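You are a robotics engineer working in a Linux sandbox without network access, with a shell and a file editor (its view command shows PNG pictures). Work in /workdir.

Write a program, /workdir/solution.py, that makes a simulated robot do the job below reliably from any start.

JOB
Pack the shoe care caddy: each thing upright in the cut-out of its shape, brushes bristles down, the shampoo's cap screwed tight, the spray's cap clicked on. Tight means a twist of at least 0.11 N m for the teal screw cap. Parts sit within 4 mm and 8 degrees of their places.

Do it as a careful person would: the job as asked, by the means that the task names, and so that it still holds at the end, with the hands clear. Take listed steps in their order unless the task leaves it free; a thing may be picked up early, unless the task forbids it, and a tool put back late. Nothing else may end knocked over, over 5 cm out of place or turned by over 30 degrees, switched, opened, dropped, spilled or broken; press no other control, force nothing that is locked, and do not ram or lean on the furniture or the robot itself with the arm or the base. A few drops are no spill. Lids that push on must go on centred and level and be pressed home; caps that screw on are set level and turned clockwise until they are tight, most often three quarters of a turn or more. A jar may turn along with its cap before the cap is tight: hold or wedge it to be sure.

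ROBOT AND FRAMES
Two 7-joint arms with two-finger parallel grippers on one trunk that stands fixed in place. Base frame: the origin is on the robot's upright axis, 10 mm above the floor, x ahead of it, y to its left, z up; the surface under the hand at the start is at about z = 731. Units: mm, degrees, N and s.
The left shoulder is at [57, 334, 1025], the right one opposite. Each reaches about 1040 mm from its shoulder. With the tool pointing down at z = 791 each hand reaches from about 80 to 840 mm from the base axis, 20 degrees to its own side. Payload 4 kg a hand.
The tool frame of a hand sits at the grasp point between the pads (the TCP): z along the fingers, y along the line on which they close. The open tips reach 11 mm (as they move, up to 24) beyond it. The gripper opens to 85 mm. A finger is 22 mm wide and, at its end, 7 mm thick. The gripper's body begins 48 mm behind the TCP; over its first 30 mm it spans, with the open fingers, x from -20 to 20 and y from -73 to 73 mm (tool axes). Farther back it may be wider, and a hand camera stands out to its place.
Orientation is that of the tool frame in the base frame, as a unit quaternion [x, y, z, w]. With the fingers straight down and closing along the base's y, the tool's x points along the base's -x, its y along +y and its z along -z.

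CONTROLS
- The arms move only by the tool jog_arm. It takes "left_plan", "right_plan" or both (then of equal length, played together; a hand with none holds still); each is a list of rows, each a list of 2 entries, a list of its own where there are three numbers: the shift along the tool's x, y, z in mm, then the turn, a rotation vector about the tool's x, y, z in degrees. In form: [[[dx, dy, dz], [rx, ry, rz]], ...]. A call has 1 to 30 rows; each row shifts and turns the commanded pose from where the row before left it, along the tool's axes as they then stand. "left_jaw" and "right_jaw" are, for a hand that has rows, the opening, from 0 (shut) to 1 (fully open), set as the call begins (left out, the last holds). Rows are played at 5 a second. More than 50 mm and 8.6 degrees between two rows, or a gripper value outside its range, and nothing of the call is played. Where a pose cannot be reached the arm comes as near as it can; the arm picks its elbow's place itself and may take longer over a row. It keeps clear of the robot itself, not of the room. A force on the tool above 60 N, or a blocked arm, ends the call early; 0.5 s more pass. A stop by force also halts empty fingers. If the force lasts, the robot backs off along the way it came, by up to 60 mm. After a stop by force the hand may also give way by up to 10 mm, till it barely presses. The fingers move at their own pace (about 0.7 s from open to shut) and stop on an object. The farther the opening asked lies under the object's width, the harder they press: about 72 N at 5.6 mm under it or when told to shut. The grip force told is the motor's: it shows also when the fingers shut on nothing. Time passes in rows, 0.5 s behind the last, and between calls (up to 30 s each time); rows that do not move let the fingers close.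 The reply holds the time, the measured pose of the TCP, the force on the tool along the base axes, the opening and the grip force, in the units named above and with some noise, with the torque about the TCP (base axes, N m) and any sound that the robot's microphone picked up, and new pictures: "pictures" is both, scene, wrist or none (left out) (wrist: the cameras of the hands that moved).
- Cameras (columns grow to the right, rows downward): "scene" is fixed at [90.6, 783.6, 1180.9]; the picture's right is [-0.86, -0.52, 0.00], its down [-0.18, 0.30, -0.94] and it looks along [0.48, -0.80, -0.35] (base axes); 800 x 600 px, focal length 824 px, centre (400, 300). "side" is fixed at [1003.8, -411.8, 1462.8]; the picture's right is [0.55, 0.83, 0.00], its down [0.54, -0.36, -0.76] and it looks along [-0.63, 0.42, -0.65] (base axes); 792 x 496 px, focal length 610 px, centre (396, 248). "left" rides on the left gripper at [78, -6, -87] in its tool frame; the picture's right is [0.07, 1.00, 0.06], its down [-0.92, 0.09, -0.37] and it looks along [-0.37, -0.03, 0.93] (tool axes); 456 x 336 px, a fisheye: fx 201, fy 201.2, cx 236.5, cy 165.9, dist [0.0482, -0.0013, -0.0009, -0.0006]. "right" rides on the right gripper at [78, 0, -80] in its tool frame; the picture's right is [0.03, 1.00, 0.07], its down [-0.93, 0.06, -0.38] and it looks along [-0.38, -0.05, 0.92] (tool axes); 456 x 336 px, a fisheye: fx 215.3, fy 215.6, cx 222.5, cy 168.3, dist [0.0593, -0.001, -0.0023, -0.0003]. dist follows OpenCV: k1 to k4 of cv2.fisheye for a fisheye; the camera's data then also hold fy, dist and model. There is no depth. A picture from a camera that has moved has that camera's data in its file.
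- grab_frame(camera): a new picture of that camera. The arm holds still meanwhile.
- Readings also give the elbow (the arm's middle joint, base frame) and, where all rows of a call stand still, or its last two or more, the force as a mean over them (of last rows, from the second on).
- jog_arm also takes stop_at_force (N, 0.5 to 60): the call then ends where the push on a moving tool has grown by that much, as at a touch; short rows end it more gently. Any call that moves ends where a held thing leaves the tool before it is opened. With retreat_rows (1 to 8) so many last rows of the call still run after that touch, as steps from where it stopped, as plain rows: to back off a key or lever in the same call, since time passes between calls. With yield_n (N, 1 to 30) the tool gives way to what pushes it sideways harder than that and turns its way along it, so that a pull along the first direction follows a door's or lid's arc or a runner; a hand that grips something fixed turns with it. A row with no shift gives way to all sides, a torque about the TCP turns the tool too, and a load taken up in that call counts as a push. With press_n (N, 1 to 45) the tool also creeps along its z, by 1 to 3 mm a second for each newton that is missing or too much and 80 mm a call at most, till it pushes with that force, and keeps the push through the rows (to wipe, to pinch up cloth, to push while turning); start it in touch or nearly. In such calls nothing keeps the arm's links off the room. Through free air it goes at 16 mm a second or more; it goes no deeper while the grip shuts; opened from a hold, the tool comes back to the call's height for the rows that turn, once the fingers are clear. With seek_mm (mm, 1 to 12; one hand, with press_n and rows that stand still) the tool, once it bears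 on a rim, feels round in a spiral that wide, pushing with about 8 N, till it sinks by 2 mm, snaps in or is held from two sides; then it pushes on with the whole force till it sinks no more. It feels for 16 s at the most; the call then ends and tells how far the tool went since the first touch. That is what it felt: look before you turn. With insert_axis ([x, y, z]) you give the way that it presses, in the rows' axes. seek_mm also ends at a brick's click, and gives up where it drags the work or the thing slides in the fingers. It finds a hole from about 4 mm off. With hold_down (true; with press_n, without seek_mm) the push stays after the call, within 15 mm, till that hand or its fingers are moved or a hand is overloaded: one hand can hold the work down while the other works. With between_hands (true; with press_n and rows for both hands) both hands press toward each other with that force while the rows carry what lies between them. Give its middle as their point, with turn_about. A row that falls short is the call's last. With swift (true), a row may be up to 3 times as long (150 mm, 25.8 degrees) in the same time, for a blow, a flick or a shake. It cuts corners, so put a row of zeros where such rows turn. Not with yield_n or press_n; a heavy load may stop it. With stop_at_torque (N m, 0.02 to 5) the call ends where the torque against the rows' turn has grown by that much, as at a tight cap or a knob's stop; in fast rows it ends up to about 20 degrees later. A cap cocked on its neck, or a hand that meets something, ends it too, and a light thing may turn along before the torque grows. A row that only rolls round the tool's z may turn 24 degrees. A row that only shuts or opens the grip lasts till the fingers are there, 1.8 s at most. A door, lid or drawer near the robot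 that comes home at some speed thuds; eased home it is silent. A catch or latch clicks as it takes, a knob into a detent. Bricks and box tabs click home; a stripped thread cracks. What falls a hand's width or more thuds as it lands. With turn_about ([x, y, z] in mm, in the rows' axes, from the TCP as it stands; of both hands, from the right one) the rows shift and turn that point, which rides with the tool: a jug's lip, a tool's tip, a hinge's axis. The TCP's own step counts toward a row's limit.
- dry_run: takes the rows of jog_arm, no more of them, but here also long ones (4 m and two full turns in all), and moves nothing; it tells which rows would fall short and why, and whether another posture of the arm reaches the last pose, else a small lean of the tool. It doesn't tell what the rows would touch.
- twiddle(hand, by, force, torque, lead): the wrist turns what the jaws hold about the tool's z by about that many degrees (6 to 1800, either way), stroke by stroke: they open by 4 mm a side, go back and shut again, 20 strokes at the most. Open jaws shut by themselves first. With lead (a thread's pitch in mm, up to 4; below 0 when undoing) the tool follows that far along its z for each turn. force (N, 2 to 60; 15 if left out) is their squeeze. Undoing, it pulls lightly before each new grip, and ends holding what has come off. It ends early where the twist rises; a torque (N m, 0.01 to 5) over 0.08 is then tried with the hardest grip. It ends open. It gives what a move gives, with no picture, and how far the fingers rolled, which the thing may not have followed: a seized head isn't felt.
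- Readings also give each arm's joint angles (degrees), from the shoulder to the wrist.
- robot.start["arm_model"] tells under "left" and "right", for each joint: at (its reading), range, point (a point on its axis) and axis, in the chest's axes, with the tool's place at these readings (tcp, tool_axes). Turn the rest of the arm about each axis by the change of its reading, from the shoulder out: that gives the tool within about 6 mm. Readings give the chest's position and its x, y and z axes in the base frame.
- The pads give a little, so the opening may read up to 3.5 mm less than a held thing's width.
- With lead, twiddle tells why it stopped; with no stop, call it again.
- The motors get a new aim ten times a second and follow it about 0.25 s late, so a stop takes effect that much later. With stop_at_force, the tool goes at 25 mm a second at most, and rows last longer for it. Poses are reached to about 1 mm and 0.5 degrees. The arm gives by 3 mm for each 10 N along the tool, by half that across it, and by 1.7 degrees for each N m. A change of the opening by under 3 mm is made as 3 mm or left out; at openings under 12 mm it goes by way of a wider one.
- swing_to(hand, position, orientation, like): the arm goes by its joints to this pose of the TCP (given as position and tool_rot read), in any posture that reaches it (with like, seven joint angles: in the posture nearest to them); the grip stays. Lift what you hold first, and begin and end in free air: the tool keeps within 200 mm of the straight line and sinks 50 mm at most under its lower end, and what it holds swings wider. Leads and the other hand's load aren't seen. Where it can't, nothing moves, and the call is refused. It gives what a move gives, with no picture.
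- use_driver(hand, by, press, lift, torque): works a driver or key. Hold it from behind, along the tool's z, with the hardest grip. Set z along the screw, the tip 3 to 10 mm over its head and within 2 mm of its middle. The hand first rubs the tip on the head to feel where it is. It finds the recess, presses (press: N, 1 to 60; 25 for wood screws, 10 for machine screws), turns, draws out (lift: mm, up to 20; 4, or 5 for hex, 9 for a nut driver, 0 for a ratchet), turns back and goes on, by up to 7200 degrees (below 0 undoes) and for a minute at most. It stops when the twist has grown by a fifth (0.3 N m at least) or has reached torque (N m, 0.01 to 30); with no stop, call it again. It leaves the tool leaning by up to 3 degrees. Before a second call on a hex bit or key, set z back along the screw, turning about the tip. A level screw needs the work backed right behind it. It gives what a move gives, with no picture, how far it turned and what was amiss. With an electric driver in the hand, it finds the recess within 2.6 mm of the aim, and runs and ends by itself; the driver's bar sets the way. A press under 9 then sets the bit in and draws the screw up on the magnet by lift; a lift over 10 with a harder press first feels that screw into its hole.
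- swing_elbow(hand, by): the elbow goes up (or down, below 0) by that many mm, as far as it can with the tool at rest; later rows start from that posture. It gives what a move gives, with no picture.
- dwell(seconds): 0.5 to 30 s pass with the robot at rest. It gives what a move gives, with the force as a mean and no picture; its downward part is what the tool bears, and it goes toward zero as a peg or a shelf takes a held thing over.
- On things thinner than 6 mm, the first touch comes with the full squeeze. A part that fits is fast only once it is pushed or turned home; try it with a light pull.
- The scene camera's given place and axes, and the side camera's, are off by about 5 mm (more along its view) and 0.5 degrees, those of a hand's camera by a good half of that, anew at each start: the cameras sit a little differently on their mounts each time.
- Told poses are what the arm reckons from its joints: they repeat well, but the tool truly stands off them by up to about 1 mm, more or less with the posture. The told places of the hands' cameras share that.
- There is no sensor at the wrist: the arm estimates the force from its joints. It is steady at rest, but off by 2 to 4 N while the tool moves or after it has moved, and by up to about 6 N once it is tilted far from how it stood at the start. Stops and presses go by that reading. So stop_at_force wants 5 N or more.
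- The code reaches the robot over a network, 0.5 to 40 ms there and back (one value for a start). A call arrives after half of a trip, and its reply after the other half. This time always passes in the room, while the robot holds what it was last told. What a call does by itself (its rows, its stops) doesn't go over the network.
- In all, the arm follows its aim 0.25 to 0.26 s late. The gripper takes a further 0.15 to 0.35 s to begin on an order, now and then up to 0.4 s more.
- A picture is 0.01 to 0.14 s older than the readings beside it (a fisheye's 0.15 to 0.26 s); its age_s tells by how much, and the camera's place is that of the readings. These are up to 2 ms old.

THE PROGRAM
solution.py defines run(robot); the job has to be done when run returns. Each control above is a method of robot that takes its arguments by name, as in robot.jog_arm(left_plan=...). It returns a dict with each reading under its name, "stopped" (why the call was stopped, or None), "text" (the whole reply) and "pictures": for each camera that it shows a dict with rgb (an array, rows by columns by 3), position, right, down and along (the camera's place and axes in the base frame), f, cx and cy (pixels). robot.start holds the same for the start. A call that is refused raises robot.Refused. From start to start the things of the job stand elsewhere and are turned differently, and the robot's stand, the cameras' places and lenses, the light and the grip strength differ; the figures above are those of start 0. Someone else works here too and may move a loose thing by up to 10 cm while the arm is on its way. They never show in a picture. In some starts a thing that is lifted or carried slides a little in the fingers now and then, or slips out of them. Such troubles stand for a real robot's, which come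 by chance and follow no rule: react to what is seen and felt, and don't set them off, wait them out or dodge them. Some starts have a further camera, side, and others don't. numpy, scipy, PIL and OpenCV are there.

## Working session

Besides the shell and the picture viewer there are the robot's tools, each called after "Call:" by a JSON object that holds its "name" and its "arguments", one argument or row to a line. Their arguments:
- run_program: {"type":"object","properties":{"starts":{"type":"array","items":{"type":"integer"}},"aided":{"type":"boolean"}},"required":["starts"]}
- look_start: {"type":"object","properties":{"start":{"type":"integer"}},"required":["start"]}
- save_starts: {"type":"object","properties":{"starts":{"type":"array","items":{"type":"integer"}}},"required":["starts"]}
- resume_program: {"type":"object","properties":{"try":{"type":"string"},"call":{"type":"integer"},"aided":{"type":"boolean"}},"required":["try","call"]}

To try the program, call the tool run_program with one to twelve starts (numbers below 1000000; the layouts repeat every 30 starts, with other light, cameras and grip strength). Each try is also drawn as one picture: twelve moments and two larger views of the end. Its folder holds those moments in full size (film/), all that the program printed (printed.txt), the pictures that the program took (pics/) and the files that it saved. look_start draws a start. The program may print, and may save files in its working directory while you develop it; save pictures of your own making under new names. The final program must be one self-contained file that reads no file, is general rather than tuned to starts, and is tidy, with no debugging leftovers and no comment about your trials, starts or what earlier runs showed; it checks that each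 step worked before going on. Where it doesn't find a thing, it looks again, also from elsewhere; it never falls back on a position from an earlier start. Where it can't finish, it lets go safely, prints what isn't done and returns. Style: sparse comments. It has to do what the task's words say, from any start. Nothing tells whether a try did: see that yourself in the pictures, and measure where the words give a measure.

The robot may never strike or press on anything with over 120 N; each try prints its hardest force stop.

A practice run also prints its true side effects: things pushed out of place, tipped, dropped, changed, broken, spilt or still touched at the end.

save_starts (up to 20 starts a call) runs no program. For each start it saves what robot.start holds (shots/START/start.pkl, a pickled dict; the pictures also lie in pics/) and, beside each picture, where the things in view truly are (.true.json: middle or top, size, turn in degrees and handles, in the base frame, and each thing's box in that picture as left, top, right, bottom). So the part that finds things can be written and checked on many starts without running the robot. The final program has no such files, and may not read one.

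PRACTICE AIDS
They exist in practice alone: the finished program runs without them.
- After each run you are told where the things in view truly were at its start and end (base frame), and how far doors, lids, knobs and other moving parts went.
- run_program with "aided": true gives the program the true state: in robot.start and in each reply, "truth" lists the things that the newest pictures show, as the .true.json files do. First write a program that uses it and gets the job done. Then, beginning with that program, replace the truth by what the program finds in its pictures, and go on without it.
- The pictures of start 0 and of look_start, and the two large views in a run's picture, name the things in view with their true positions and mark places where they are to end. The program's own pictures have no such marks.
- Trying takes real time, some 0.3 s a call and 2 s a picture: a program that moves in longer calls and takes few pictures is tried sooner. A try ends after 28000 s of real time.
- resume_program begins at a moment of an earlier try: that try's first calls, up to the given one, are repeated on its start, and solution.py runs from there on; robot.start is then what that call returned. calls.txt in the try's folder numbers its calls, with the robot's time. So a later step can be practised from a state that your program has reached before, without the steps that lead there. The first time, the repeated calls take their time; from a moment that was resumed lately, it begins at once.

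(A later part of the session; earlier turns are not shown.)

```bash
cd /workdir && cat dev/m3_vision.py dev/m4_things.py
```

```text
# ---------------------------------------------------------------- pictures

def told_pose(picture):
    axes = np.array([picture['right'], picture['down'], picture['along']]).T
    return Pose(np.array(picture['position'], float), Rotation.from_matrix(axes).as_matrix())


class Camera:
    """A hand camera, with its true seat on the bracket (fix) and the colour that it gives grey foam."""

    def __init__(self, mount):
        self.mount = mount
        self.fix = Pose(np.zeros(3), np.eye(3))
        self.grey = np.full(3, 0.5, np.float32)


class View:
    def __init__(self, camera, picture, tool, opening):
        self.camera, self.picture, self.tool, self.opening = camera, picture, tool, opening
        self.told = told_pose(picture)
        self.offset = np.zeros(3)

    @property
    def pose(self):
        return self.told @ self.camera.fix + self.offset

    @cached_property
    def rgb(self):
        return self.picture['rgb'].astype(np.float32) / 255

    @cached_property
    def light(self):
        return cv2.GaussianBlur(self.rgb ** 2.2, (0, 0), 0.5)

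    @cached_property
    def tone(self):
        """Red against green, yellow against blue and brightness, freed of the camera's colour cast."""
        r, g, b = cv2.split(cv2.GaussianBlur(self.rgb, (0, 0), 0.7) / self.camera.grey)
        total = r + g + b
        return cv2.merge([(r - g) / (total + 0.3), ((r + g) / 2 - b) / (total + 0.3), total / 3])

    @cached_property
    def open_view(self):
        """1 where the picture shows the room, 0 on the fingers and outside the lens."""
        mask = np.zeros(self.rgb.shape[:2], np.float32)
        cv2.fillConvexPoly(mask, self.project(self.pose(at_height(circle(1.7), 1))).astype(np.int32), 1)
        for box in finger_boxes(self.opening):
            corners = self.project(self.tool(box_points(*box, 15)))
            cv2.fillConvexPoly(mask, cv2.convexHull(corners.round().astype(np.int32)), 0)
        return cv2.erode(mask, np.ones((7, 7)), borderValue=0)

    def project(self, points):
        lens, local = self.picture, self.pose.inverse(points)
        radius = np.hypot(local[..., 0], local[..., 1]) + 1e-9
        angle = np.arctan2(radius, local[..., 2])
        gain = angle * np.polyval([*lens['dist'][::-1], 1], np.minimum(angle, 1.3) ** 2) / radius
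        return local[..., :2] * gain[..., None] * [lens['f'], lens['fy']] + [lens['cx'], lens['cy']]

    def sees(self, points, others=()):
        seen = sample(self.open_view, self.project(points)) > 0.5
        for other in others:
            seen &= ~other.hides(self.pose.p, points)
        return seen

    def profiles(self, points, across, reach):
        """Pixels on short lines across edges, their offsets in px, and the mm that a pixel spans."""
        pixels = self.project(points)
        step = self.project(points + across) - pixels
        offsets = np.arange(-reach - 2, reach + 2.1, 0.5)
        return pixels[:, None] + unit(step)[:, None] * offsets[:, None], offsets, 1 / norm(step)


def sample(image, pixels):
    flat = pixels.reshape(-1, 2).astype(np.float32)
    padded = np.concatenate([flat, np.zeros((256 - len(flat) % 256, 2), np.float32)])
    values = cv2.remap(image, padded.reshape(-1, 256, 2), None, cv2.INTER_LINEAR)
    return values.reshape(-1, *image.shape[2:])[:len(flat)].reshape(pixels.shape[:-1] + image.shape[2:])


def ramp(value, zero, one):
    return np.clip((value - zero) / (one - zero), 0, 1)


def likeness(tone, colour):
    hue, tolerance, begins, sure, ends, least, most = np.moveaxis(COLOUR_TABLE[colour], -1, 0)
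    chroma = (tone[..., 0] + 1j * tone[..., 1]) * np.exp(-1j * np.radians(hue))
    width = 0.004 + np.maximum(np.abs(chroma.real), 0.02) * np.tan(np.radians(tolerance))
    return (ramp(chroma.real, begins, sure) * ramp(chroma.real, ends * 1.3, ends) * ramp(np.abs(chroma.imag), 2 * width, width)
            * ramp(tone[..., 2], least - 0.1, least) * ramp(tone[..., 2], most * 1.6, most))


def slope(profiles):
    return 2 * ndimage.gaussian_filter1d(profiles, 1.2, axis=1, order=1, mode='nearest')


def best_peak(strength, merit, offsets):
    """For each profile, the offset and the merit of the best among the peaks of strength."""
    left, middle, right = strength[:, 3:-5], strength[:, 4:-4], strength[:, 5:-3]
    merit = np.where((middle > left) & (middle >= right), merit[:, 4:-4], 0)
    best = np.arange(len(merit)), merit.argmax(1)
    shift = (right - left)[best] / np.maximum(2 * middle - left - right, 1e-9)[best] / 4
    return offsets[4:-4][best[1]] + np.clip(shift, -0.25, 0.25), np.maximum(merit[best], 0)


def rigid_rows(points, across, about):
    """How far points move along `across` for a shift in mm and a turn in degrees."""
    return np.c_[across, np.radians(np.cross(points - about, across))]


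def robust_step(rows, misses, weights, spreads, prior, prior_miss):
    """Least squares step that discounts misses far beyond their spread."""
    step = np.zeros(rows.shape[1])
    for loosen in (3, 2, 1, 1):
        trust = weights / spreads ** 2 / (1 + ((rows @ step - misses) / spreads / loosen) ** 2) ** 1.5
        step = np.linalg.solve(rows.T * trust @ rows + prior.T @ prior, rows.T * trust @ misses + prior.T @ prior_miss)
    return step


class Plan:
    """A level grid on which pictures are laid flat, to look for outlines in them."""

    def __init__(self, frame, cells, size):
        axes = [(np.arange(count) - count // 2) * size for count in cells]
        self.size, self.grid = size, np.stack(np.meshgrid(*axes, indexing='ij'), -1)
        self.points = frame(at_height(self.grid, 0))

    def edges(self, view, image, contrast):
        """The direction in which the image rises, as complex numbers of length up to 1."""
        flat = sample(image, view.project(self.points))
        rise = [ndimage.gaussian_filter(flat, 1.0, order=order) for order in ((1, 0), (0, 1))]
        rise = (rise[0] + 1j * rise[1]) * view.sees(self.points)
        return rise / np.hypot(np.abs(rise), contrast)

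    def mean_edges(self, views, contrast):
        total = sum(self.edges(view, np.log(view.rgb.mean(2) + 0.03), contrast) for view in views)
        return total / np.maximum(sum(view.sees(self.points) for view in views), 1)

    def match(self, edges, outlines, yaws, scales=(1.0,)):
        """Score, place, yaw and scale at which the edges best point to the right of the outlines."""
        spectrum, found = fft.fft2(edges.astype(np.complex64)), []
        points, normals = map(np.concatenate, zip(*[rim_points(outline, self.size / 2) for outline in outlines]))
        for yaw, scale in product(yaws, scales):
            R, kernel = rz(yaw)[:2, :2], np.zeros(edges.shape, np.complex64)
            np.add.at(kernel, tuple(np.round(R @ points.T * scale / self.size).astype(int)), normals @ R.T @ [1, 1j])
            score = fft.ifft2(spectrum * fft.fft2(kernel).conj()).real / len(points)
            found.append((score.max(), self.grid.reshape(-1, 2)[score.argmax()], yaw, scale))
        return max(found, key=lambda entry: entry[0])


# ---------------------------------------------------------------- caddy

def redness(view):
    return (view.rgb[..., 0] - view.rgb[..., 2]) / (view.rgb.sum(2) + 0.15)


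def sight_caddy(view, height, yaws, scales):
    """The foam in its wooden rim as one picture shows it, taken to lie at that height."""
    frame = Pose(at_height(view.tool.p, height), np.eye(3))
    plan = Plan(frame, (256, 256), 4.0)
    outlines = [grown(CADDY_FOAM, -2), grown(CADDY_RIM, 4)[::-1]]
    score, place, yaw, scale = plan.match(plan.edges(view, redness(view), 0.015), outlines, yaws, scales)
    return score, frame(at_height(place, 0)), yaw, scale


class Caddy:
    """The pose is that of the middle of the foam's top; cut-outs are nominal (x, y, play, yaw) in it."""

    def __init__(self, pose, scale):
        self.pose, self.scale, self.cutouts = pose, scale, {}

    @property
    def foot(self):
        return self.pose.p[2] - FOAM_TOP * self.scale

    def seat(self, name):
        x, y, _, yaw = self.cutouts[name]
        return self.pose @ Pose(np.array([x, y, CUT_FLOOR - FOAM_TOP]) * self.scale, rz(yaw))

    def hides(self, eye, points):
        """Whether the way from the eye to these points passes down through the caddy's top."""
        eye, points = self.pose.inverse(eye), self.pose.inverse(points)
        through = eye + (points - eye) * (eye[2] / np.maximum(eye[2] - points[:, 2:], 1e-9))
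        return (points[:, 2] < 0) & (np.abs(through[:, :2]) < CADDY_RIM[0] * self.scale).all(1)

    def find_cutouts(self, views):
        plan = Plan(Pose(self.pose.p, self.pose.R * self.scale), (256, 168), 1.0)
        edges, scores = plan.mean_edges(views, 0.02), []
        for name in sorted(KINDS.keys() - CAPPED.keys()):
            kind = KINDS[name]
            score, place, yaw, _ = plan.match(edges, [grown(kind.outline, CUT_PLAY)], range(0, kind.symmetry or 1, 15))
            self.cutouts[name] = np.array([*place, CUT_PLAY, yaw])
            scores.append(score)
        return min(scores)

    def balance(self, views):
        """Takes each camera's idea of grey from the foam."""
        points = self.pose(at_height(rim_points(grown(CADDY_FOAM, -7), 5.0)[0], 0) * self.scale)
        for camera in {view.camera for view in views}:
            pixels = [sample(view.rgb, view.project(points[view.sees(points)])) for view in views if view.camera is camera]
            camera.grey = np.median(np.concatenate(pixels), axis=0)

    def trace(self, view, name, reach, others):
        """Where the picture shows the edge of a cut-out, or (name None) of the foam."""
        if name is None:
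            points, normals = rim_points(CADDY_FOAM, 5.0)
            frame, tint = self.pose, np.array([0.5, -0.5, -1.0], np.float32)
        else:
            points, normals = rim_points(grown(KINDS[name].outline, self.cutouts[name][2]), 3.0)
            frame, tint = self.seat(name), np.full(3, 1 / 3, np.float32)
        points = at_height(frame(at_height(points, 0) * self.scale), self.pose.p[2])
        normals = at_height(normals, 0) @ frame.R.T
        if name is None:
            points[dot(normals, points - view.pose.p) < 0, 2] += (RIM_TOP - FOAM_TOP) * self.scale
        across = unit(np.cross(np.cross(normals, UP), points - view.pose.p))
        pixels, offsets, span = view.profiles(points, across, reach)
        light = sample(view.light, pixels)
        strength = slope(light @ tint)
        offset, merit = best_peak(strength, strength / (light.mean((1, 2))[:, None] + 0.003), offsets)
        weights = np.clip(merit / 0.25 - 0.15, 0, 1) * view.sees(points, others)
        return points, across, offset * span, weights, span

    def calibrate(self, views, reaches):
        """Fits the caddy, its cut-outs and the seats of the cameras to the pictures together."""
        cameras = list(dict.fromkeys(view.camera for view in views))
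        sizes = {'caddy': 5, **dict.fromkeys(self.cutouts, 3), **dict.fromkeys(cameras, 6), **dict.fromkeys(views, 3)}
        ends = np.cumsum(list(sizes.values()))
        part = {key: slice(end - size, end) for (key, size), end in zip(sizes.items(), ends)}
        for reach in reaches:
            found = []
            for view, name in product(views, [None, *self.cutouts]):
                points, across, misses, weights, span = self.trace(view, name, reach, ())
                rows = np.zeros((len(points), ends[-1]))
                rows[:, :4] = rigid_rows(points, across, self.pose.p)[:, [0, 1, 2, 5]]
                rows[:, 4] = dot(across, points - self.pose.p) / 100
                if name:
                    rows[:, part[name]] = np.c_[across @ self.pose.R[:, :2], norm(across[:, :2])] * self.scale
                rows[:, part[view.camera]] = -rigid_rows(view.pose.inverse(points), across @ view.pose.R, 0)
                rows[:, part[view]] = -across
                found.append((rows, misses, weights, span * max(0.3, reach / 5)))
            stiffness, strayed = np.full(ends[-1], 0.05), np.zeros(ends[-1])
            for camera in cameras:
                stiffness[part[camera]] = [1, 1, 0.5, 10, 10, 10]
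                strayed[part[camera]] = [*camera.fix.p, *turn_of(camera.fix.R)]
            for view in views:
                stiffness[part[view]], strayed[part[view]] = 10, view.offset
            rows, misses, weights, spreads = map(np.concatenate, zip(*found))
            step = robust_step(rows, misses, weights, spreads, np.diag(stiffness), -stiffness * strayed)
            self.pose = Pose(self.pose.p + step[:3], rz(step[3]) @ self.pose.R)
            self.scale *= 1 + step[4] / 100
            for name, cutout in self.cutouts.items():
                cutout[:3] += step[part[name]]
            for camera in cameras:
                camera.fix = camera.fix @ Pose(step[part[camera]][:3], turn(step[part[camera]][3:]))
            for view in views:
                view.offset = view.offset + step[part[view]]
        return weights[np.abs(misses) < 2 * spreads].sum() / max(weights.sum(), 100)


# ---------------------------------------------------------------- things

@lru_cache(maxsize=None)
def shape_of(name, scale):
    return Shape(KINDS[name].parts, scale)


@lru_cache(maxsize=None)
def resting_sides(name):
    """Directions in the thing's own frame that can point down while it rests; the first is its foot."""
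    kind = KINDS[name]
    sides = rim_points(kind.outline, 1000)[1] if len(kind.outline) <= 6 else ellipse(1, 1, 4 if kind.symmetry else 360)
    return np.array([-UP, UP, *at_height(sides, 0)])


class Thing:
    def __init__(self, name, scale, pose):
        self.name, self.scale, self.pose = name, scale, pose
        self.kind, self.shape = KINDS[name], shape_of(name, scale)
        self.score = 0.0

    def at(self, pose):
        return Thing(self.name, self.scale, pose)

    @property
    def centre(self):
        return self.pose(self.shape.centre)

    @property
    def corners(self):
        return self.pose(self.shape.corners)

    def hides(self, eye, points):
        hidden = norm(np.cross(unit(points - eye), self.centre - eye)) < self.shape.radius
        if hidden.any():
            hidden[hidden] = self.shape.first_hit(self.pose.inverse(eye), self.pose.inverse(points[hidden])) < 1
        return hidden

    def colour_match(self, views, others, shifts=np.zeros((1, 3))):
        """For each shift of the pose, the share of the visible surface that has the right colour."""
        matched = total = 0
        for view in views:
            points, colours, weights = self.shape.surface(self.pose.inverse(view.pose.p))
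            points = self.pose(points)
            weights = weights * view.sees(points, others)
            matched += likeness(sample(view.tone, view.project(points + shifts[:, None])), colours) @ weights
            total += weights.sum()
        return matched / max(total, 5)

    def slide(self, views, others):
        """Shifts the pose along its longest level axis to where the colours match best."""
        spans = at_height((self.pose.R * np.ptp(self.shape.corners, axis=0)).T, 0)
        shifts = np.linspace(-0.3, 0.3, 13)[:, None] * spans[norm(spans).argmax()]
        matches = self.colour_match(views, others, shifts)
        self.pose += shifts[matches.argmax()]
        return matches.max()

    def trace(self, view, reach, others):
        """Looks across the expected edges, within `reach` mm, for steps with the right colours."""
        points, across, inner, outer, weights = self.shape.contour(self.pose.inverse(view.pose.p))
        points, across = self.pose(points), across @ self.pose.R.T
        reach = max(round(2 * reach * view.picture['f'] / norm(self.centre - view.pose.p)) / 2, 1.5)
        pixels, offsets, span = view.profiles(points, across, reach)
        tone, light = sample(view.tone, pixels), sample(view.light, pixels)
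        inside, outside = likeness(tone, inner[:, None]), likeness(tone, outer[:, None])
        outside[outer == GROUND] = 1 - 0.7 * inside[outer == GROUND]
        strength = norm(slope(light))
        contrast = (strength / (light.mean(2) + 0.004) ** 0.55 / view.camera.grey.mean()) ** 2
        merit = contrast / (contrast + 0.005) * (0.15 + 0.85 * np.roll(inside, 3, 1) * np.roll(outside, -4, 1))
        offset, merit = best_peak(strength, merit * (1 - 0.3 * (offsets / reach) ** 2), offsets)
        return points, across, offset * span, merit, weights * view.sees(points, others) / 3, span

    def rate(self, views, others=()):
        """How well the pictures bear the pose out, from 0 to 1."""
        _, _, misses, merit, weights, span = map(np.concatenate, zip(*[self.trace(v, 2.0, others) for v in views]))
        edges = (merit * np.exp(-misses ** 2 / (span ** 2 + 1))) @ weights / max(weights.sum(), 5)
        self.score = float(np.sqrt(edges * self.colour_match(views, others)[0]))
        return self.score

    def fit(self, views, reaches, others=(), slack=(50, 50, 50, 50, 50, 50), axes=np.eye(3)):
        """Moves the pose onto the edges; slack is how far it may well be off along and about the axes."""
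        prior = np.kron(np.eye(2), axes.T) / np.array(slack)[:, None]
        first_centre, first_turn = self.centre, self.pose.R
        for reach in reaches:
            found = map(np.concatenate, zip(*[self.trace(view, reach, others) for view in views]))
            points, across, misses, merit, weights, span = found
            strayed = np.r_[self.centre - first_centre, turn_of(self.pose.R @ first_turn.T)]
            damping = np.diag([3 / reach] * 3 + [1.5 / reach] * 3)
            no_spin = np.r_[0, 0, 0, self.pose.R[:, 2]] * (self.kind.symmetry == 0)
            step = robust_step(rigid_rows(points, across, self.centre), misses, merit * weights / 4,
                               np.maximum(0.3 * span + 0.15, reach / 4), np.vstack([prior, damping, no_spin]),
                               np.r_[-prior @ strayed, np.zeros(7)])
            self.pose = self.pose.turned(step[3:], self.centre) + step[:3]
        return self


class Scene:
    """What is known of the work place, and the pictures that it was learnt from."""

    def __init__(self, caddy, views):
        self.caddy, self.views, self.things = caddy, views, {}
        self.find_board()

    @property
    def scale(self):
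        return self.caddy.scale

    def find_board(self):
        frame = Pose(at_height(self.caddy.pose.p, self.caddy.foot), np.eye(3))
        plan = Plan(frame, (192, 256), 5.0)
        edges = plan.mean_edges(self.views, 0.03)
        yaw = plan.match(edges, [BOARD], range(0, 180, 2), self.scale * np.linspace(0.92, 1.08, 7))[2]
        sizes = self.scale * np.array(list(product(np.linspace(0.9, 1.1, 11), repeat=2)))
        fits = [plan.match(edges, [BOARD * size], yaw + np.arange(-2, 3)) for size in sizes]
        best = np.argmax([fit[0] for fit in fits])
        self.board = Pose(frame(at_height(fits[best][1], 0)), rz(fits[best][2]))
        self.board_half = BOARD[0] * sizes[best]

    def off_board(self, points):
        return (np.abs(self.board.inverse(points)[..., :2]) - self.board_half).max(-1)

    def off_caddy(self, points):
        return (np.abs(self.caddy.pose.inverse(points)[..., :2]) - CADDY_RIM[0] * self.scale).max(-1)

    def ground(self, points):
        level = self.caddy.foot - BOARD_THICKNESS * self.scale * (self.off_board(points) > 0)
        return np.where(self.off_caddy(points) < 0, self.caddy.pose.p[2], level)

    def around(self, thing):
        return [self.caddy, *(other for other in self.things.values() if other.name != thing.name)]

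    def best_views(self, point, views, count, others=()):
        """Near pictures that show the point from different sides."""
        probes = point + 25 * np.concatenate([np.eye(3), -np.eye(3)[:2]])
        worth = np.array([view.sees(probes, others).mean() ** 3 / norm(view.pose.p - point) for view in views])
        ways, chosen = np.array([view.pose.p - point for view in views]), []
        while len(chosen) < count and worth.max() > 1e-4:
            best = worth.argmax()
            chosen.append(views[best])
            worth *= np.clip(angle_between(ways, ways[best]) / 40, 0.25, 1)
            worth[best] = 0
        return chosen

    def spots(self, name, views, count):
        """Places where the thing's colours show in all the pictures at once."""
        plan = Plan(self.board, np.ceil((self.board_half + 130) / 3).astype(int), 6.0)
        heights = np.arange(9, max(KINDS[name].mark[1], 20) + 12, 9) * self.scale
        points = plan.points[:, :, None] + UP * ((self.ground(plan.points) - self.caddy.foot)[..., None] + heights)[..., None]
        total, weight = np.zeros((2, *points.shape[:3]))
        for view in views:
            pixels = view.project(points)
            trust = sample(view.open_view, pixels) * (300 / norm(points - view.pose.p)) ** 2
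            mask = np.max([likeness(view.tone, COLOUR_INDEX[colour]) for colour in KINDS[name].mark[0]], axis=0)
            total, weight = total + trust * sample(mask, pixels), weight + trust
        votes = (total / (weight + 0.3)) ** 2
        votes = ndimage.gaussian_filter(votes, (1.5, 1.5, 0.7)) - 0.7 * ndimage.gaussian_filter(votes, (7, 7, 0.7))
        best, found = votes.max(2) * (1 - ramp(self.off_board(plan.points), 0, 250)), []
        while len(found) < count and best.max() > 0.03:
            cell = np.unravel_index(best.argmax(), best.shape)
            found.append(points[cell][votes[cell].argmax()])
            best[norm(plan.points - plan.points[cell]) < 45] = 0
        return found

    def rest(self, thing):
        """The thing laid flat on the side that is nearest to being down."""
        sides = resting_sides(thing.name) @ thing.pose.R.T
        tip = swing(sides[sides[:, 2].argmin()], -UP)
        return thing.at(thing.pose.turned(tip, thing.centre)), norm(tip)

    def settle(self, thing, views, reaches=(6, 6, 4, 3, 2)):
        """The pose after a free fit, or level on the ground where the pictures allow that as well."""
        others = self.around(thing)
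        free = thing.at(thing.pose).fit(views, reaches, others)
        level, tip = self.rest(free)
        free.rate(views, others)
        if tip > 14:
            return free
        drop = self.ground(level.centre) - level.corners[:, 2].min()
        level.pose += UP * drop * (abs(drop) < 5)
        level.fit(views, (3, 2), others, (50, 50, 0.3, 0.01, 0.01, 50)).rate(views, others)
        return level if level.score > free.score - 0.05 else free

    def guesses(self, name, spot):
        kind, sides = KINDS[name], resting_sides(name)
        distinct = 2 + max((len(sides) - 2) * kind.symmetry // 360, 1)
        for side in sides[:distinct]:
            group = []
            for yaw in range(0, (kind.symmetry or 1) if side[2] else 360, 20):
                R = rz(yaw) @ (turn([180, 0, 0]) if side[2] > 0 else turn(swing(side, -UP)))
                thing = Thing(name, self.scale, Pose(spot - R[:, 2] * kind.mark[1] * self.scale, R))
                thing.pose += UP * (self.ground(thing.centre) - thing.corners[:, 2].min())
                group.append(thing)
            yield group

    def identify(self, name, spot, views):
        """The pose near a spot that best explains the pictures."""
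        others = self.around(Thing(name, self.scale, None))
        views, found = self.best_views(spot, views, 5, others), []
        for group in self.guesses(name, spot) if views else ():
            matches = np.array([thing.slide(views[:3], others) for thing in group])
            tried = [group[i] for i in np.argsort(-matches)[:4] if matches[i] > 0.2]
            for thing in tried:
                thing.fit(views[:3], (12, 9, 6, 4), others, (50, 50, 8, 8, 8, 50)).rate(views[:3], others)
            if tried:
                found.append(self.settle(max(tried, key=lambda thing: thing.score), views))
                if found[0].score > 0.68 and found[0].pose.tilt < 1:
                    break
        return max(found, key=self.belief, default=None)

    def belief(self, thing):
        """The score, less what speaks against the pose."""
        lift = thing.corners[:, 2].min() - self.ground(thing.corners).min()
        clash = max((other.shape.holds(other.pose.inverse(thing.pose(thing.shape.skin))).mean()
                     for other in self.around(thing)[1:]), default=0)
        return (thing.score - 0.04 * (thing.pose.tilt > 45) - 0.03 * (thing.pose.tilt > 135) - clash
                - over(self.off_board(thing.centre), 40) / 800 - over(abs(lift - 5), 12) / 60)

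    def search(self, name, views):
        found = []
        for spot in self.spots(name, views, 8):
            found += filter(None, [self.identify(name, spot, views)])
            if found and self.belief(found[-1]) > 0.68:
                break
        return max(found, key=self.belief, default=None)
```

```bash
cd /workdir && cat dev/m6_task.py dev/tail_rec.py dev/build.py dev/replay.py dev/t_find.py dev/mont.py dev/tab.py
```

```text
# ---------------------------------------------------------------- the job

VIEW_TURNS = np.array([turn(at_height(lean, 0)) @ rz(yaw) @ DOWN for yaw in range(0, 360, 30)
                       for lean in [(0, 0), *ellipse(15, 15, 8), *ellipse(30, 30, 8)]])
VIEW_SPOTS = unit([(x, y, 1) for x in (-0.5, 0, 0.5) for y in (-0.4, -0.2, 0)])


class Job:
    def __init__(self, robot):
        self.rig = Rig(robot)
        self.arms = self.rig.arms
        self.caddy = self.board = None
        self.ceiling = max(arm.pose.p[2] for arm in self.arms) - 100
        self.views = []

    # ------------------------------------------------------------ looking

    def rest_pose(self, arm):
        side = np.sign(arm.shoulder[1])
        return Pose(np.array([430, side * 520, self.ceiling + 130]), rz(180) @ DOWN)

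    def park(self, arm):
        if norm(arm.aim.p[:2] - self.rest_pose(arm).p[:2]) > 20:
            arm.travel(self.rest_pose(arm), self.ceiling + 30)
        if arm.twisted:
            arm.untwist(self.rest_pose(arm))

    def engage(self, arm):
        """Clears the other arm out of the way and gives this one its natural posture."""
        self.park(self.rig.other(arm))
        if arm.twisted:
            self.park(arm)

    def look_at(self, arm, target, distance, wish):
        """Takes a picture of the target from the free pose that best meets the wish(eyes, turns)."""
        mount = arm.camera.mount
        R = np.repeat(VIEW_TURNS, len(VIEW_SPOTS), 0)
        spots = np.tile(VIEW_SPOTS, (len(VIEW_TURNS), 1))
        eyes = target - distance * np.einsum('nij,nj->ni', R, spots @ mount.R.T)
        p = eyes - R @ mount.p
        hand = p[:, None] + np.einsum('nij,kj->nki', R, hand_outline())
        lift = np.maximum(self.ceiling - hand[..., 2].min(1), 0)
        p, eyes = p + lift[:, None] * UP, eyes + lift[:, None] * UP
        overhang = (np.abs(self.board.inverse(hand)[..., :2]) - self.board_half).max((1, 2))
        cost = (arm.strain(p, R) + wish(eyes, R) + lift / 25 + np.maximum(overhang - 20, 0) ** 2 / 1500
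                + turn_between(R, arm.aim.R) / 150 + angle_between(spots, [0, -0.2, 1]) / 60)
        best = cost.argmin()
        self.engage(arm)
        arm.travel(Pose(p[best], R[best]), self.ceiling + 30, OPEN)
        self.views.append(arm.look())
        return self.views[-1]

    def find_caddy(self):
        arm, sightings = self.arms[1], []
        self.engage(arm)
        for x, y, rise in ((520, -230, 0), (520, 60, 0), (520, -90, 70), (400, -350, 70), (400, 200, 70)):
            arm.travel(Pose(np.array([x, y, self.ceiling + 120 + rise]), turn([0, -10, 0]) @ rz(180) @ DOWN), self.ceiling)
            view = arm.look()
            self.views.append(view)
            score, place, yaw, scale = sight_caddy(view, self.ceiling - 190, range(0, 180, 3), 1.04 ** np.arange(-8, 9))
            eye, ray = view.pose.p, place - view.pose.p
            for other_eye, other_ray, other_yaw in sightings:
                shares, miss, *_ = np.linalg.lstsq(np.c_[ray, -other_ray], other_eye - eye, rcond=None)
                if score > 0.5 and miss.sum() < 20 ** 2 and abs(wrap(yaw - other_yaw, 180)) < 7:
                    self.caddy = Caddy(Pose(eye + shares[0] * ray, rz(yaw)), scale * shares[0])
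                    if self.caddy.calibrate(self.views, (8, 6, 4, 3, 2)) > 0.6 and 0.8 < self.caddy.scale < 1.2:
                        self.ceiling = self.caddy.foot + 155 * self.caddy.scale
                        return
            sightings.append((eye, ray, yaw))
        raise Setback('the caddy was not found')

    def find_board(self):
        frame = Pose(at_height(self.caddy.pose.p, self.caddy.foot), np.eye(3))
        plan = Plan(frame, (192, 256), 5.0)
        edges = plan.mean_edges(self.views, 0.03)
        yaw = plan.match(edges, [BOARD], range(180), self.caddy.scale * np.linspace(0.92, 1.08, 5))[2]
        sizes = self.caddy.scale * np.array(list(product(np.linspace(0.9, 1.1, 11), repeat=2)))
        fits = [plan.match(edges, [BOARD * size], yaw + np.arange(-2, 3)) for size in sizes]
        best = np.argmax([fit[0] for fit in fits])
        self.board = Pose(frame(at_height(fits[best][1], 0)), rz(fits[best][2]))
        self.board_half = BOARD[0] * sizes[best]

    def survey(self):
        self.find_caddy()
        self.find_board()
        for arm in self.arms[::-1]:
            side = np.sign(arm.shoulder[1])
            ahead = rz(heading(self.caddy.pose.p - arm.shoulder))
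            for yaw, lean in ((0, (0, -15)), (90, (-25, -15)), (270, (25, -15)), (180, (0, 0))):
                wanted = turn(ahead @ at_height(lean, 0)) @ rz(side * yaw) @ DOWN
                self.look_at(arm, self.caddy.pose.p, 250, lambda eyes, R: turn_between(R, wanted) / 15)
            for along_board, across_board in ((0.45, -0.75), (0.95, -0.7), (0.95, 0.7), (0.3, 0.75)):
                spot = self.board(at_height(self.board_half * (side * along_board, across_board), 0))
                self.look_at(arm, spot, 330, lambda eyes, R: angle_between(eyes - spot, UP) / 12)
        self.caddy.calibrate(self.views, (8, 6, 4, 3, 2))
        print('cutouts', self.caddy.find_cutouts(self.views))
        print('inliers', self.caddy.calibrate(self.views, (3, 2, 2, 1.5)))


# ---- dev recorder
import pickle as _pk, traceback as _tb, time as _time
np.set_printoptions(suppress=True, precision=2, linewidth=200)
_REC, _TRUTH = [], {}
_call = Rig.call
def _rcall(self, control, **a):
    r = _call(self, control, **a)
    _TRUTH.update({t['name']: t for t in r.get('truth') or []})
    if control == 'grab_frame':
        side = a['camera']
        if side in ('left', 'right'):
            arm = self.arms[side == 'right']
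            _REC.append(dict(side=side, pic=r['pictures'][side], tool=(arm.pose.p, arm.pose.R), opening=arm.opening, truth=dict(_TRUTH)))
    else:
        side = a.get('hand') or ('left' if 'left_plan' in a else 'right')
        arm = self.arms[side == 'right']
        extra = [l for l in r['text'].split('\n') if not l.startswith(('left_', 'right_', 'chest', 'time_s', 'left joints', 'right joints'))]
        lean, yaw = lean_and_yaw(arm.pose.R)
        print('   ', control, side, len(a.get(side + '_plan', ())), arm.pose.p, 'yaw %.0f' % yaw, lean[:2].round(), 'q', arm.read('joint angles').round(), 'elb', arm.read('elbow').round(), 't', r['time_s'], extra)
    return r
Rig.call = _rcall
def run(robot):
    _TRUTH.update({t['name']: t for t in robot.start.get('truth') or []})
    job = Job(robot)
    try:
        job.survey()
        c = _TRUTH['shoe care caddy']
        print('caddy err', job.caddy.pose.p[:2] - c['centre'][:2], job.caddy.foot - c['foot_top_z'][0], job.caddy.scale - c['size'][0] / 280, wrap(heading(job.caddy.pose.R[:, 0]) - c['yaw'], 180))
        print(job.caddy.cutouts)
        rng = np.random.default_rng(int(c['centre'][0]))
        names = ['shoe shampoo bottle','rain guard spray can','whitener stick','red lace packet','long sole brush','oval soft brush','yellow suede eraser','leather wax tin','teal screw cap','white spray cap']
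        for n in sorted(names, key=lambda n: -_TRUTH[n]['centre'][1]):
            p = np.array(_TRUTH[n]['centre'], float)
            d = turn(rz(rng.uniform(0, 360))[:, 0] * 25) @ UP
            job.look_at(job.arms[int(p[1] < job.board.p[1])], p, 200, lambda eyes, R: angle_between(eyes - p, d) / 12)
    except Exception:
        _tb.print_exc(file=__import__('sys').stdout)
    _pk.dump(_REC, open('rec.pkl', 'wb'))
    print(' ' * 3000)
import sys,glob
parts=sorted(glob.glob('/workdir/dev/m[0-9]_*.py'))
src=''.join(open(p).read() for p in parts)
open('/workdir/dev/sol.py','w').write(src)
if len(sys.argv)>1:
    tail='' if sys.argv[1]=='final' else open(sys.argv[1]).read()
    open('/workdir/solution.py','w').write(src+tail)
    print('solution.py',(src+tail).count('\n'),'lines')
import sys,pickle,glob,os,time; sys.path.insert(0,'/workdir/dev')
from sol import *
import sol
from mont import mont
np.set_printoptions(suppress=True,precision=2,linewidth=200)
TN={'shampoo':'shoe shampoo bottle','spray can':'rain guard spray can','whitener stick':'whitener stick','lace packet':'red lace packet','sole brush':'long sole brush','oval brush':'oval soft brush','eraser':'yellow suede eraser','wax tin':'leather wax tin','screw cap':'teal screw cap','spray cap':'white spray cap'}
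RUNS=['runs/011_start19']+sorted(glob.glob('runs/012_start*'))
def load(run,calib=True):
    S=pickle.load(open(run+'/rec.pkl','rb'))
    cams={s:Camera(None) for s in ('left','right')}
    views=[View(cams[x['side']],x['pic'],Pose(*x['tool']),x['opening']) for x in S]
    T=S[-1]['truth']; c=T['shoe care caddy']; s=(c['size'][0]+c['size'][1])/470
    cad=Caddy(Pose(np.r_[c['centre'][:2],c['foot_top_z'][0]+26*s],rz(c['yaw'])),s)
    if calib:
        cad.calibrate(views[:18],(8,5,3,2)); cad.find_cutouts(views[:18]); cad.calibrate(views[:18],(3,2,2,1.5)); cad.balance(views[:18])
    return views,cad,T,s
def true_pose(T,name):
    t=T[TN[name]]
    return Pose(np.r_[t['centre'][:2],T['shoe care caddy']['foot_top_z'][0]],rz(t['yaw'])),t['tilt']
def err(th,T):
    t=T[TN[th.name]];c=th.corners
    mid=th.centre
    return '%-15s sc %.2f d %s tilt %3.0f/%-3.0f yaw %5.1f'%(th.name,th.score,(mid-t['centre']).round(1),th.pose.tilt,t['tilt'],wrap(heading(th.pose.R[:,0])-t['yaw'],th.kind.symmetry) if th.kind.symmetry and t['tilt']<45 else 0)
def crop(v,things,centre,half=75,n=300):
    uv=v.project(centre); k=n/2/(half*v.picture['f']/norm(centre-v.pose.p))
    M=np.array([[k,0,n/2-k*uv[0]],[0,k,n/2-k*uv[1]]])
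    im=cv2.warpAffine(v.picture['rgb'],M,(n,n),flags=cv2.INTER_CUBIC)
    im=(255*(im/255)**.8).astype(np.uint8)
    for th in things:
        for q in v.project(th.pose(th.shape.contour(th.pose.inverse(v.pose.p))[0]))*k+M[:,2]:
            cv2.circle(im,tuple((q*16).round().astype(int)),8,(255,0,255),-1,cv2.LINE_AA,4)
    return im
def load20():
    S=[x for x in pickle.load(open('runs/005_start20/shots.pkl','rb')) if x['cam']!='scene']
    cams={s:Camera(None) for s in ('left','right')}
    V=[View(cams[x['cam']],x['pic'],Pose(np.array(x['state'][x['cam']+'_position']),Rotation.from_quat(x['state'][x['cam']+'_tool_rot']).as_matrix()),85.) for x in S]
    T=S[-1]['truth']; c=T['shoe care caddy']; s=842/780
    cad=Caddy(Pose(np.r_[c['centre'][:2],c['foot_top_z'][0]+26*s],rz(c['yaw'])),s)
    cad.calibrate(V,(8,5,3,2)); cad.find_cutouts(V); cad.calibrate(V,(3,2,2,1.5)); cad.balance(V)
    return V,[x['tag'] for x in S],cad,T
from replay import *
RUNS=RUNS[int(sys.argv[1][1:])::2] if sys.argv[1][0]=='h' else [r for r in RUNS if r.split('start')[1] in sys.argv[1:]]
for run in RUNS:
    views,cad,T,s=load(run)
    t=time.time();sc=Scene(cad,views[:18]);b=T['care kit work board'];out=[];bad=[]
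    for name in ['lace packet','shampoo','whitener stick','sole brush','eraser','wax tin','oval brush','screw cap','spray can','spray cap']:
        F=[sc.identify(name,p,sc.views) for p in sc.spots(name,sc.views,8)];c=T[TN[name]]
        B=np.array([sc.belief(f) if f else -1 for f in F]);good=np.array([f is not None and norm(f.centre-c['centre'])<12 for f in F])
        th=sc.things[name]=F[B.argmax()]
        out.append('%s #%d %.2f/%.2f'%(name[-5:],good.argmax() if good.any() else -1,max(B[good],default=0),max(B[~good],default=0)))
        if norm((th.centre-c['centre'])*[1,1,.5])>1.8 or abs(th.pose.tilt-c['tilt'])>3 or (th.kind.symmetry and c['tilt']<45 and abs(wrap(heading(th.pose.R[:,0])-c['yaw'],th.kind.symmetry))>2): bad.append(err(th,T))
    print(run[-8:],'%.0fs'%(time.time()-t),(sc.board.p[:2]-b['centre'][:2]).round(),(sc.board_half*2-b['size'][:2]).round(),' | '.join(out),*['\n     '+x for x in bad],flush=True)
import pickle,numpy as np,cv2,sys
def mont(ims,out,cols=4,k=1):
    ims=list(ims)
    while len(ims)%cols: ims.append(np.zeros_like(ims[0]))
    M=np.vstack([np.hstack(ims[i:i+cols]) for i in range(0,len(ims),cols)])
    if k!=1: M=cv2.resize(M,None,fx=k,fy=k,interpolation=cv2.INTER_AREA if k<1 else cv2.INTER_CUBIC)
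    cv2.imwrite(out,M[...,::-1])
if __name__=='__main__':
    S=pickle.load(open(sys.argv[1]+'/rec.pkl','rb'))
    sel=eval('S['+sys.argv[2]+']') if len(sys.argv)>2 else S
    mont([x['pic']['rgb'] for x in sel],'viz/a.png',5 if len(sel)>12 else 4 if len(sel)>6 else 3,0.8 if len(sel)>12 else 1)
import json,glob,pickle,sys,os
import numpy as np
def truth(s):
    T={}
    for f in glob.glob(f'/workdir/shots/{s}/pics/*.true.json'):
        for t in json.load(open(f))['things']: T[t['name']]=t
    return T
if __name__=='__main__':
    S=sorted(int(x) for x in os.listdir('/workdir/shots'))
    names=[]
    for s in S:
        for n in truth(s):
            if n not in names: names.append(n)
    for n in names:
        print(n)
        for s in S:
            t=truth(s).get(n)
            if t and 'size' in t: print('  ',s,t['centre'],t['size'],t['yaw'],t['tilt'],t['foot_top_z'])
```

View /workdir/start0/pics/000_side.png

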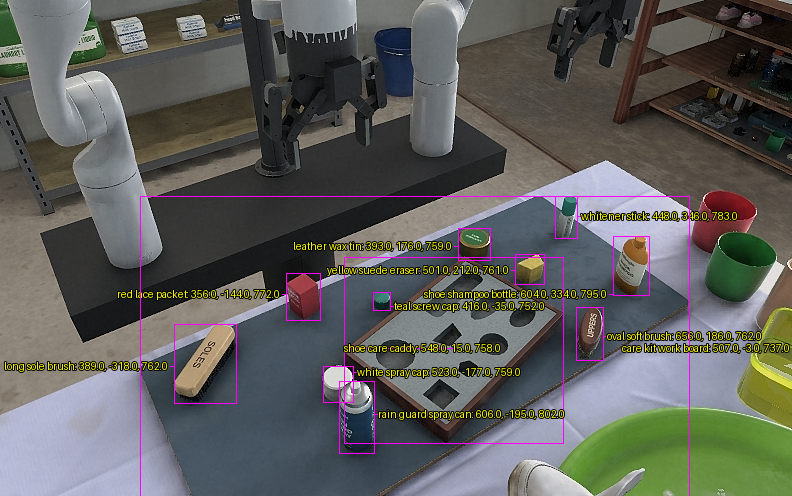

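```bash
cd /workdir && cat dev/exp2.py && ls runs runs/007_start0 && cat dev/f.sh
```

```text
import numpy as np
from scipy.spatial.transform import Rotation as Rot

DOWN = np.diag([-1.0, 1.0, -1.0])
UP = np.array([0.0, 0.0, 1.0])
STILL = [[0.0, 0.0, 0.0], [0.0, 0.0, 0.0]]
OPEN = 85.0


def turn(vec):
    return Rot.from_rotvec(np.array(vec, float), degrees=True).as_matrix()


def turn_of(R):
    return Rot.from_matrix(R).as_rotvec(degrees=True)


def rz(angle):
    c, s = np.cos(np.radians(angle)), np.sin(np.radians(angle))
    return np.array([[c, -s, 0], [s, c, 0], [0, 0, 1.0]])


def unit(v):
    v = np.asarray(v, float)
    return v / np.maximum(np.linalg.norm(v, axis=-1, keepdims=True), 1e-9)


def wrap(angle, period=360.0):
    return (angle + period / 2) % period - period / 2


def swing(a, b):
    """Rotation vector of the shortest turn that takes direction a to b."""
    axis = np.cross(a, b)
    return unit(axis) * np.degrees(np.arctan2(np.linalg.norm(axis), np.dot(a, b)))


def lean_and_yaw(R):
    lean = swing(-UP, R[:, 2])
    level = turn(-lean) @ R @ DOWN
    return lean, np.degrees(np.arctan2(level[1, 0], level[0, 0]))


class Arm:
    def __init__(self, rig, side):
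        self.rig, self.side = rig, side
        start = rig.robot.start
        model = {k: np.array(v, float) for k, v in start['arm_model'][side].items()}
        chest, axes = np.array(start['chest position']), np.array(start['chest axes'])
        self.zero, self.limits = model['at'], model['range']
        self.pivots, self.axes = chest + model['point'] @ axes, unit(model['axis'] @ axes)
        self.tcp0, self.tool0 = chest + model['tcp'] @ axes, (model['tool_axes'] @ axes).T

    def read(self, name):
        return np.array(self.rig.state[f'{self.side}_{name}'], float)

    @property
    def p(self):
        return self.read('position')

    @property
    def R(self):
        return Rot.from_quat(self.read('tool_rot')).as_matrix()

    def forward(self, q):
        R, t = np.eye(3), np.zeros(3)
        pivots, axes = [], []
        for pivot, axis, step in zip(self.pivots, self.axes, turn(self.axes * (q - self.zero)[:, None])):
            pivots.append(R @ pivot + t)
            axes.append(R @ axis)
            t = t + R @ (pivot - step @ pivot)
            R = R @ step
        return R @ self.tcp0 + t, R @ self.tool0, np.array(pivots), np.array(axes)

    def solve(self, q, p, R, rounds=3):
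        q = q.copy()
        for _ in range(rounds):
            at, rot, pivots, axes = self.forward(q)
            J = np.vstack([np.cross(axes, at - pivots).T / 300, axes.T])
            miss = np.r_[(p - at) / 300, np.radians(turn_of(R @ rot.T))]
            q += np.degrees(J.T @ np.linalg.solve(J @ J.T + 1e-3 * np.eye(6), miss))
        return q

    def line(self, p0, R0, p1, R1, spin, step=45):
        (lean0, yaw0), (lean1, _) = lean_and_yaw(R0), lean_and_yaw(R1)
        angle = np.linalg.norm(lean1 - lean0) + abs(spin)
        n = max(1, int(np.ceil(max(np.linalg.norm(p1 - p0) / step, angle / 8.3))))
        return [(p0 + (p1 - p0) * k, turn(lean0 + (lean1 - lean0) * k) @ rz(yaw0 + spin * k) @ DOWN) for k in np.arange(1, n + 1) / n]

    def go(self, p, R, step=45, hold=0, jaw=None, **options):
        p = np.array(p, float)
        p0, R0 = self.p, self.R
        spin = wrap(lean_and_yaw(R)[1] - lean_and_yaw(R0)[1])
        q = self.read('joint angles')
        for pose in self.line(p0, R0, p, R, spin):
            q = self.solve(q, *pose)
            q[6] += 0
        if abs(q[6]) > 178:
            spin -= 360 * np.sign(q[6]) * np.sign(self.axes[6][2])
        rows = []
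        for a, B in self.line(p0, R0, p, R, spin, step):
            rows.append([(R0.T @ (a - p0)).tolist(), turn_of(R0.T @ B).tolist()])
            p0, R0 = a, B
        rep = self.jog(rows + [STILL] * hold, jaw, **options)
        0 and print(self.side, 'go', p.round(1), 'err', (self.p - p).round(2), turn_of(self.R @ R.T).round(2), 'q', rep[self.side + '_joint angles'], 'pred', q.round(), rep['stopped'], 't', rep['time_s'], len(rows))
        return rep

    def jog(self, rows, jaw=None, **options):
        if jaw is not None:
            options[self.side + '_jaw'] = float(np.clip(jaw / OPEN, 0, 1))
        for i in range(0, len(rows), 30):
            reply = self.rig.call('jog_arm', **{self.side + '_plan': rows[i:i + 30]}, **options)
            if reply['stopped']:
                break
        return reply

    def show(self, tag):
        s = self.rig.state; h = self.side
        extra = [l for l in s['text'].split('\n') if not l.startswith(('left_', 'right_', 'chest', 'time_s', 'left joints', 'right joints'))]
        print(tag, s[h + '_position'], 'yaw %.1f' % lean_and_yaw(self.R)[1], 'F', s[h + '_contact_force'], 'T', s[h + '_torque'], 'w', s[h + '_gripper_width'], s[h + '_grasp_force'], 't', s['time_s'], extra)


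class Rig:
    def __init__(self, robot):
        self.robot, self.state = robot, robot.start
        self.arms = {side: Arm(self, side) for side in ('left', 'right')}
        self.T = {t['name']: t for t in robot.start.get('truth', [])}
        self.shots = []
        self.mount = {}
        for h, a in self.arms.items():
            if h in robot.start['pictures']:
                c = robot.start['pictures'][h]
                self.mount[h] = (a.R.T @ (c['position'] - a.p), a.R.T @ c['along'])

    def call(self, name, **args):
        reply = getattr(self.robot, name)(**args)
        if 'left_position' in reply:
            self.state = reply
        self.T.update({t['name']: t for t in reply.get('truth') or []})
        return reply

    def shot(self, cam, tag):
        pic = self.call('grab_frame', camera=cam)['pictures'][cam]
        self.shots.append(dict(cam=cam, tag=tag, pic=pic, state={k: v for k, v in self.state.items() if k not in ('pictures', 'truth', 'text')}, truth=dict(self.T)))

    def dump(self):
        import pickle
        pickle.dump(self.shots, open('shots.pkl', 'wb'))
def tip(w):
    return np.sqrt(57.15**2 - (37.6 - (85 - w) / 2)**2) - 32

def run(robot):
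    g = Rig(robot); L, Rr = g.arms['left'], g.arms['right']
    T = g.T; s = T['care kit work board']['size'][0] / 780
    cad = T['shoe care caddy']; z0 = cad['foot_top_z'][0]; cy = cad['yaw']
    def slot(x, y): return np.r_[cad['centre'][:2], 0] + rz(cy) @ [x * s, y * s, 0]
    def ok(a, y): return y if abs(wrap(y)) > 90 else y + 180
    def tt(n):
        g.shot('scene', n); print('TRUE', n, *[T[n][k] for k in ('centre','yaw','tilt','foot_top_z')], 'caddy', *[T['shoe care caddy'][k] for k in ('centre','yaw')], 'bottle', T['shoe shampoo bottle']['yaw'])
    def pick(a, n, yaw, w, depth, sq=8.0):
        t = T[n]; R = rz(yaw) @ DOWN
        p = np.r_[t['centre'][:2], t['foot_top_z'][1] - depth + tip(w)]
        a.go(np.r_[p[:2], z0 + 220], R, jaw=w + 20)
        a.go(p, R); a.show('at')
        a.jog([STILL] * 4, jaw=w - sq); a.show('grip')
        a.go(np.r_[p[:2], z0 + 260], R, hold=2); a.show('lifted'); g.shot(a.side, 'held')
        return p[2] - t['foot_top_z'][0]
    def put(a, n, xy, yaw, h, w):
        R = rz(yaw) @ DOWN
        a.go(xy + [0, 0, z0 + 260], R)
        a.go(xy + [0, 0, z0 + 26 * s + h + 6], R, hold=3); a.show('above'); g.shot(a.side, 'above')
        a.go(xy + [0, 0, z0 + h - 2], R, step=3, stop_at_force=6); a.show('down')
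        if a.p[2] - h - z0 > 20:
            a.jog([STILL] * 3, press_n=10, seek_mm=4); a.show('seek')
        a.jog([STILL] * 3); a.show('rest'); print('foot', a.p[2] - h - z0)
        g.shot(a.side, 'in')
        a.jog([STILL] * 3, jaw=w + 12); a.show('open')
        a.go(xy + [0, 0, z0 + 200], R); tt(n)
    Rr.go([400, -450, 1100], rz(-90) @ DOWN)
    n = 'leather wax tin'; h = pick(L, n, -90, 53.8 * s, 9); put(L, n, slot(92, -38), -90, h, 53.8 * s)
    n = 'oval soft brush'; h = pick(L, n, ok(L, T[n]['yaw']), 31.4 * s, 12); put(L, n, slot(-78, 0), cy, h, 31.4 * s)
    n = 'shoe shampoo bottle'; h = pick(L, n, ok(L, T[n]['yaw']), 29.5 * s, 48); put(L, n, slot(-92, 52), cy, h, 29.5 * s)
    b = T[n]; xy = np.r_[b['centre'][:2], 0]; top = b['foot_top_z'][1]
    n = 'teal screw cap'; h = pick(L, n, -90, 26 * s, 14)
    a = L; R = rz(-60) @ DOWN
    a.go(xy + [0, 0, z0 + 260], R)
    a.go(xy + [0, 0, top + h + 5], R, hold=3); a.show('above'); g.shot(a.side, 'above')
    a.go(xy + [0, 0, top + h - 18], R, step=2, stop_at_force=5); a.show('down'); print('cap foot under top', top + h - a.p[2])
    a.jog([STILL] * 3); a.show('rest'); tt(n)
    for i in range(8):
        r = a.jog([[[0, 0, 0], [0, 0, 5]]] * 6 + [STILL] * 2, press_n=4, stop_at_torque=0.15); a.show('turn')
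        if r['stopped']: break
    tt(n); g.shot(a.side, 'turned')
    g.call('twiddle', hand='left', by=400, force=20, torque=0.2, lead=3); a.show('twiddle'); tt(n)
    a.jog([STILL] * 3, jaw=45)
    a.go(xy + [0, 0, z0 + 260], a.R); tt(n)
    L.go([400, 450, 1100], rz(-90) @ DOWN)
    a = Rr
    n = 'red lace packet'; h = pick(a, n, ok(a, T[n]['yaw']), 34 * s, 25); put(a, n, slot(100, 52), cy, h, 34 * s)
    n = 'rain guard spray can'; h = pick(a, n, -90, 40 * s, 50); put(a, n, slot(-18, 52), cy, h, 40 * s)
    b = T[n]; xy = np.r_[b['centre'][:2], 0]; top = b['foot_top_z'][1]
    n = 'white spray cap'; h = pick(a, n, -90, 40.8 * s, 20)
    R = rz(cy) @ DOWN
    a.go(xy + [0, 0, z0 + 260], R)
    a.go(xy + [0, 0, top + h + 5], R, hold=3); a.show('above'); g.shot(a.side, 'above')
    a.go(xy + [0, 0, top + h - 30], R, step=2, stop_at_force=5); a.show('down'); print('cap foot under top', top + h - a.p[2]); tt(n)
    for f in (10, 20, 30, 40):
        a.jog([STILL] * 5, press_n=f); a.show('press %d' % f); print('cap foot under top', top + h - a.p[2]); tt(n)
    g.shot(a.side, 'pressed')
    a.jog([STILL] * 3, jaw=60)
    a.go(xy + [0, 0, z0 + 260], a.R); tt(n); g.shot(a.side, 'end')
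    g.dump()
    print(' ' * 3000)
runs:
003_start19
004_start0
005_start20
006_start0
007_start0
007_start28
008_start14
008_start30
009_start16
009_start19
010_start100
010_start101
010_start107
010_start109
010_start110
010_start113
010_start116
010_start119
010_start19
010_start91
010_start96
010_start98
011_start19
012_start100
012_start101
012_start107
012_start109
012_start110
012_start113
012_start116
012_start119
012_start91
012_start96
012_start98

runs/007_start0:
calls.txt
film
film.png
pics
printed.txt
shots.pkl
solution.py
sed -e 's/; the commanded pose[^]]*//' -e 's/stopped in row [0-9]* ([a-z]* hand): //' -e 's/the force on the tool changed by as much as was asked/FORCE/' $1 | grep -v -e '^at' -e '^above' -e '^open' -e '^ ' -e '^lifted' | cut -c1-360
```

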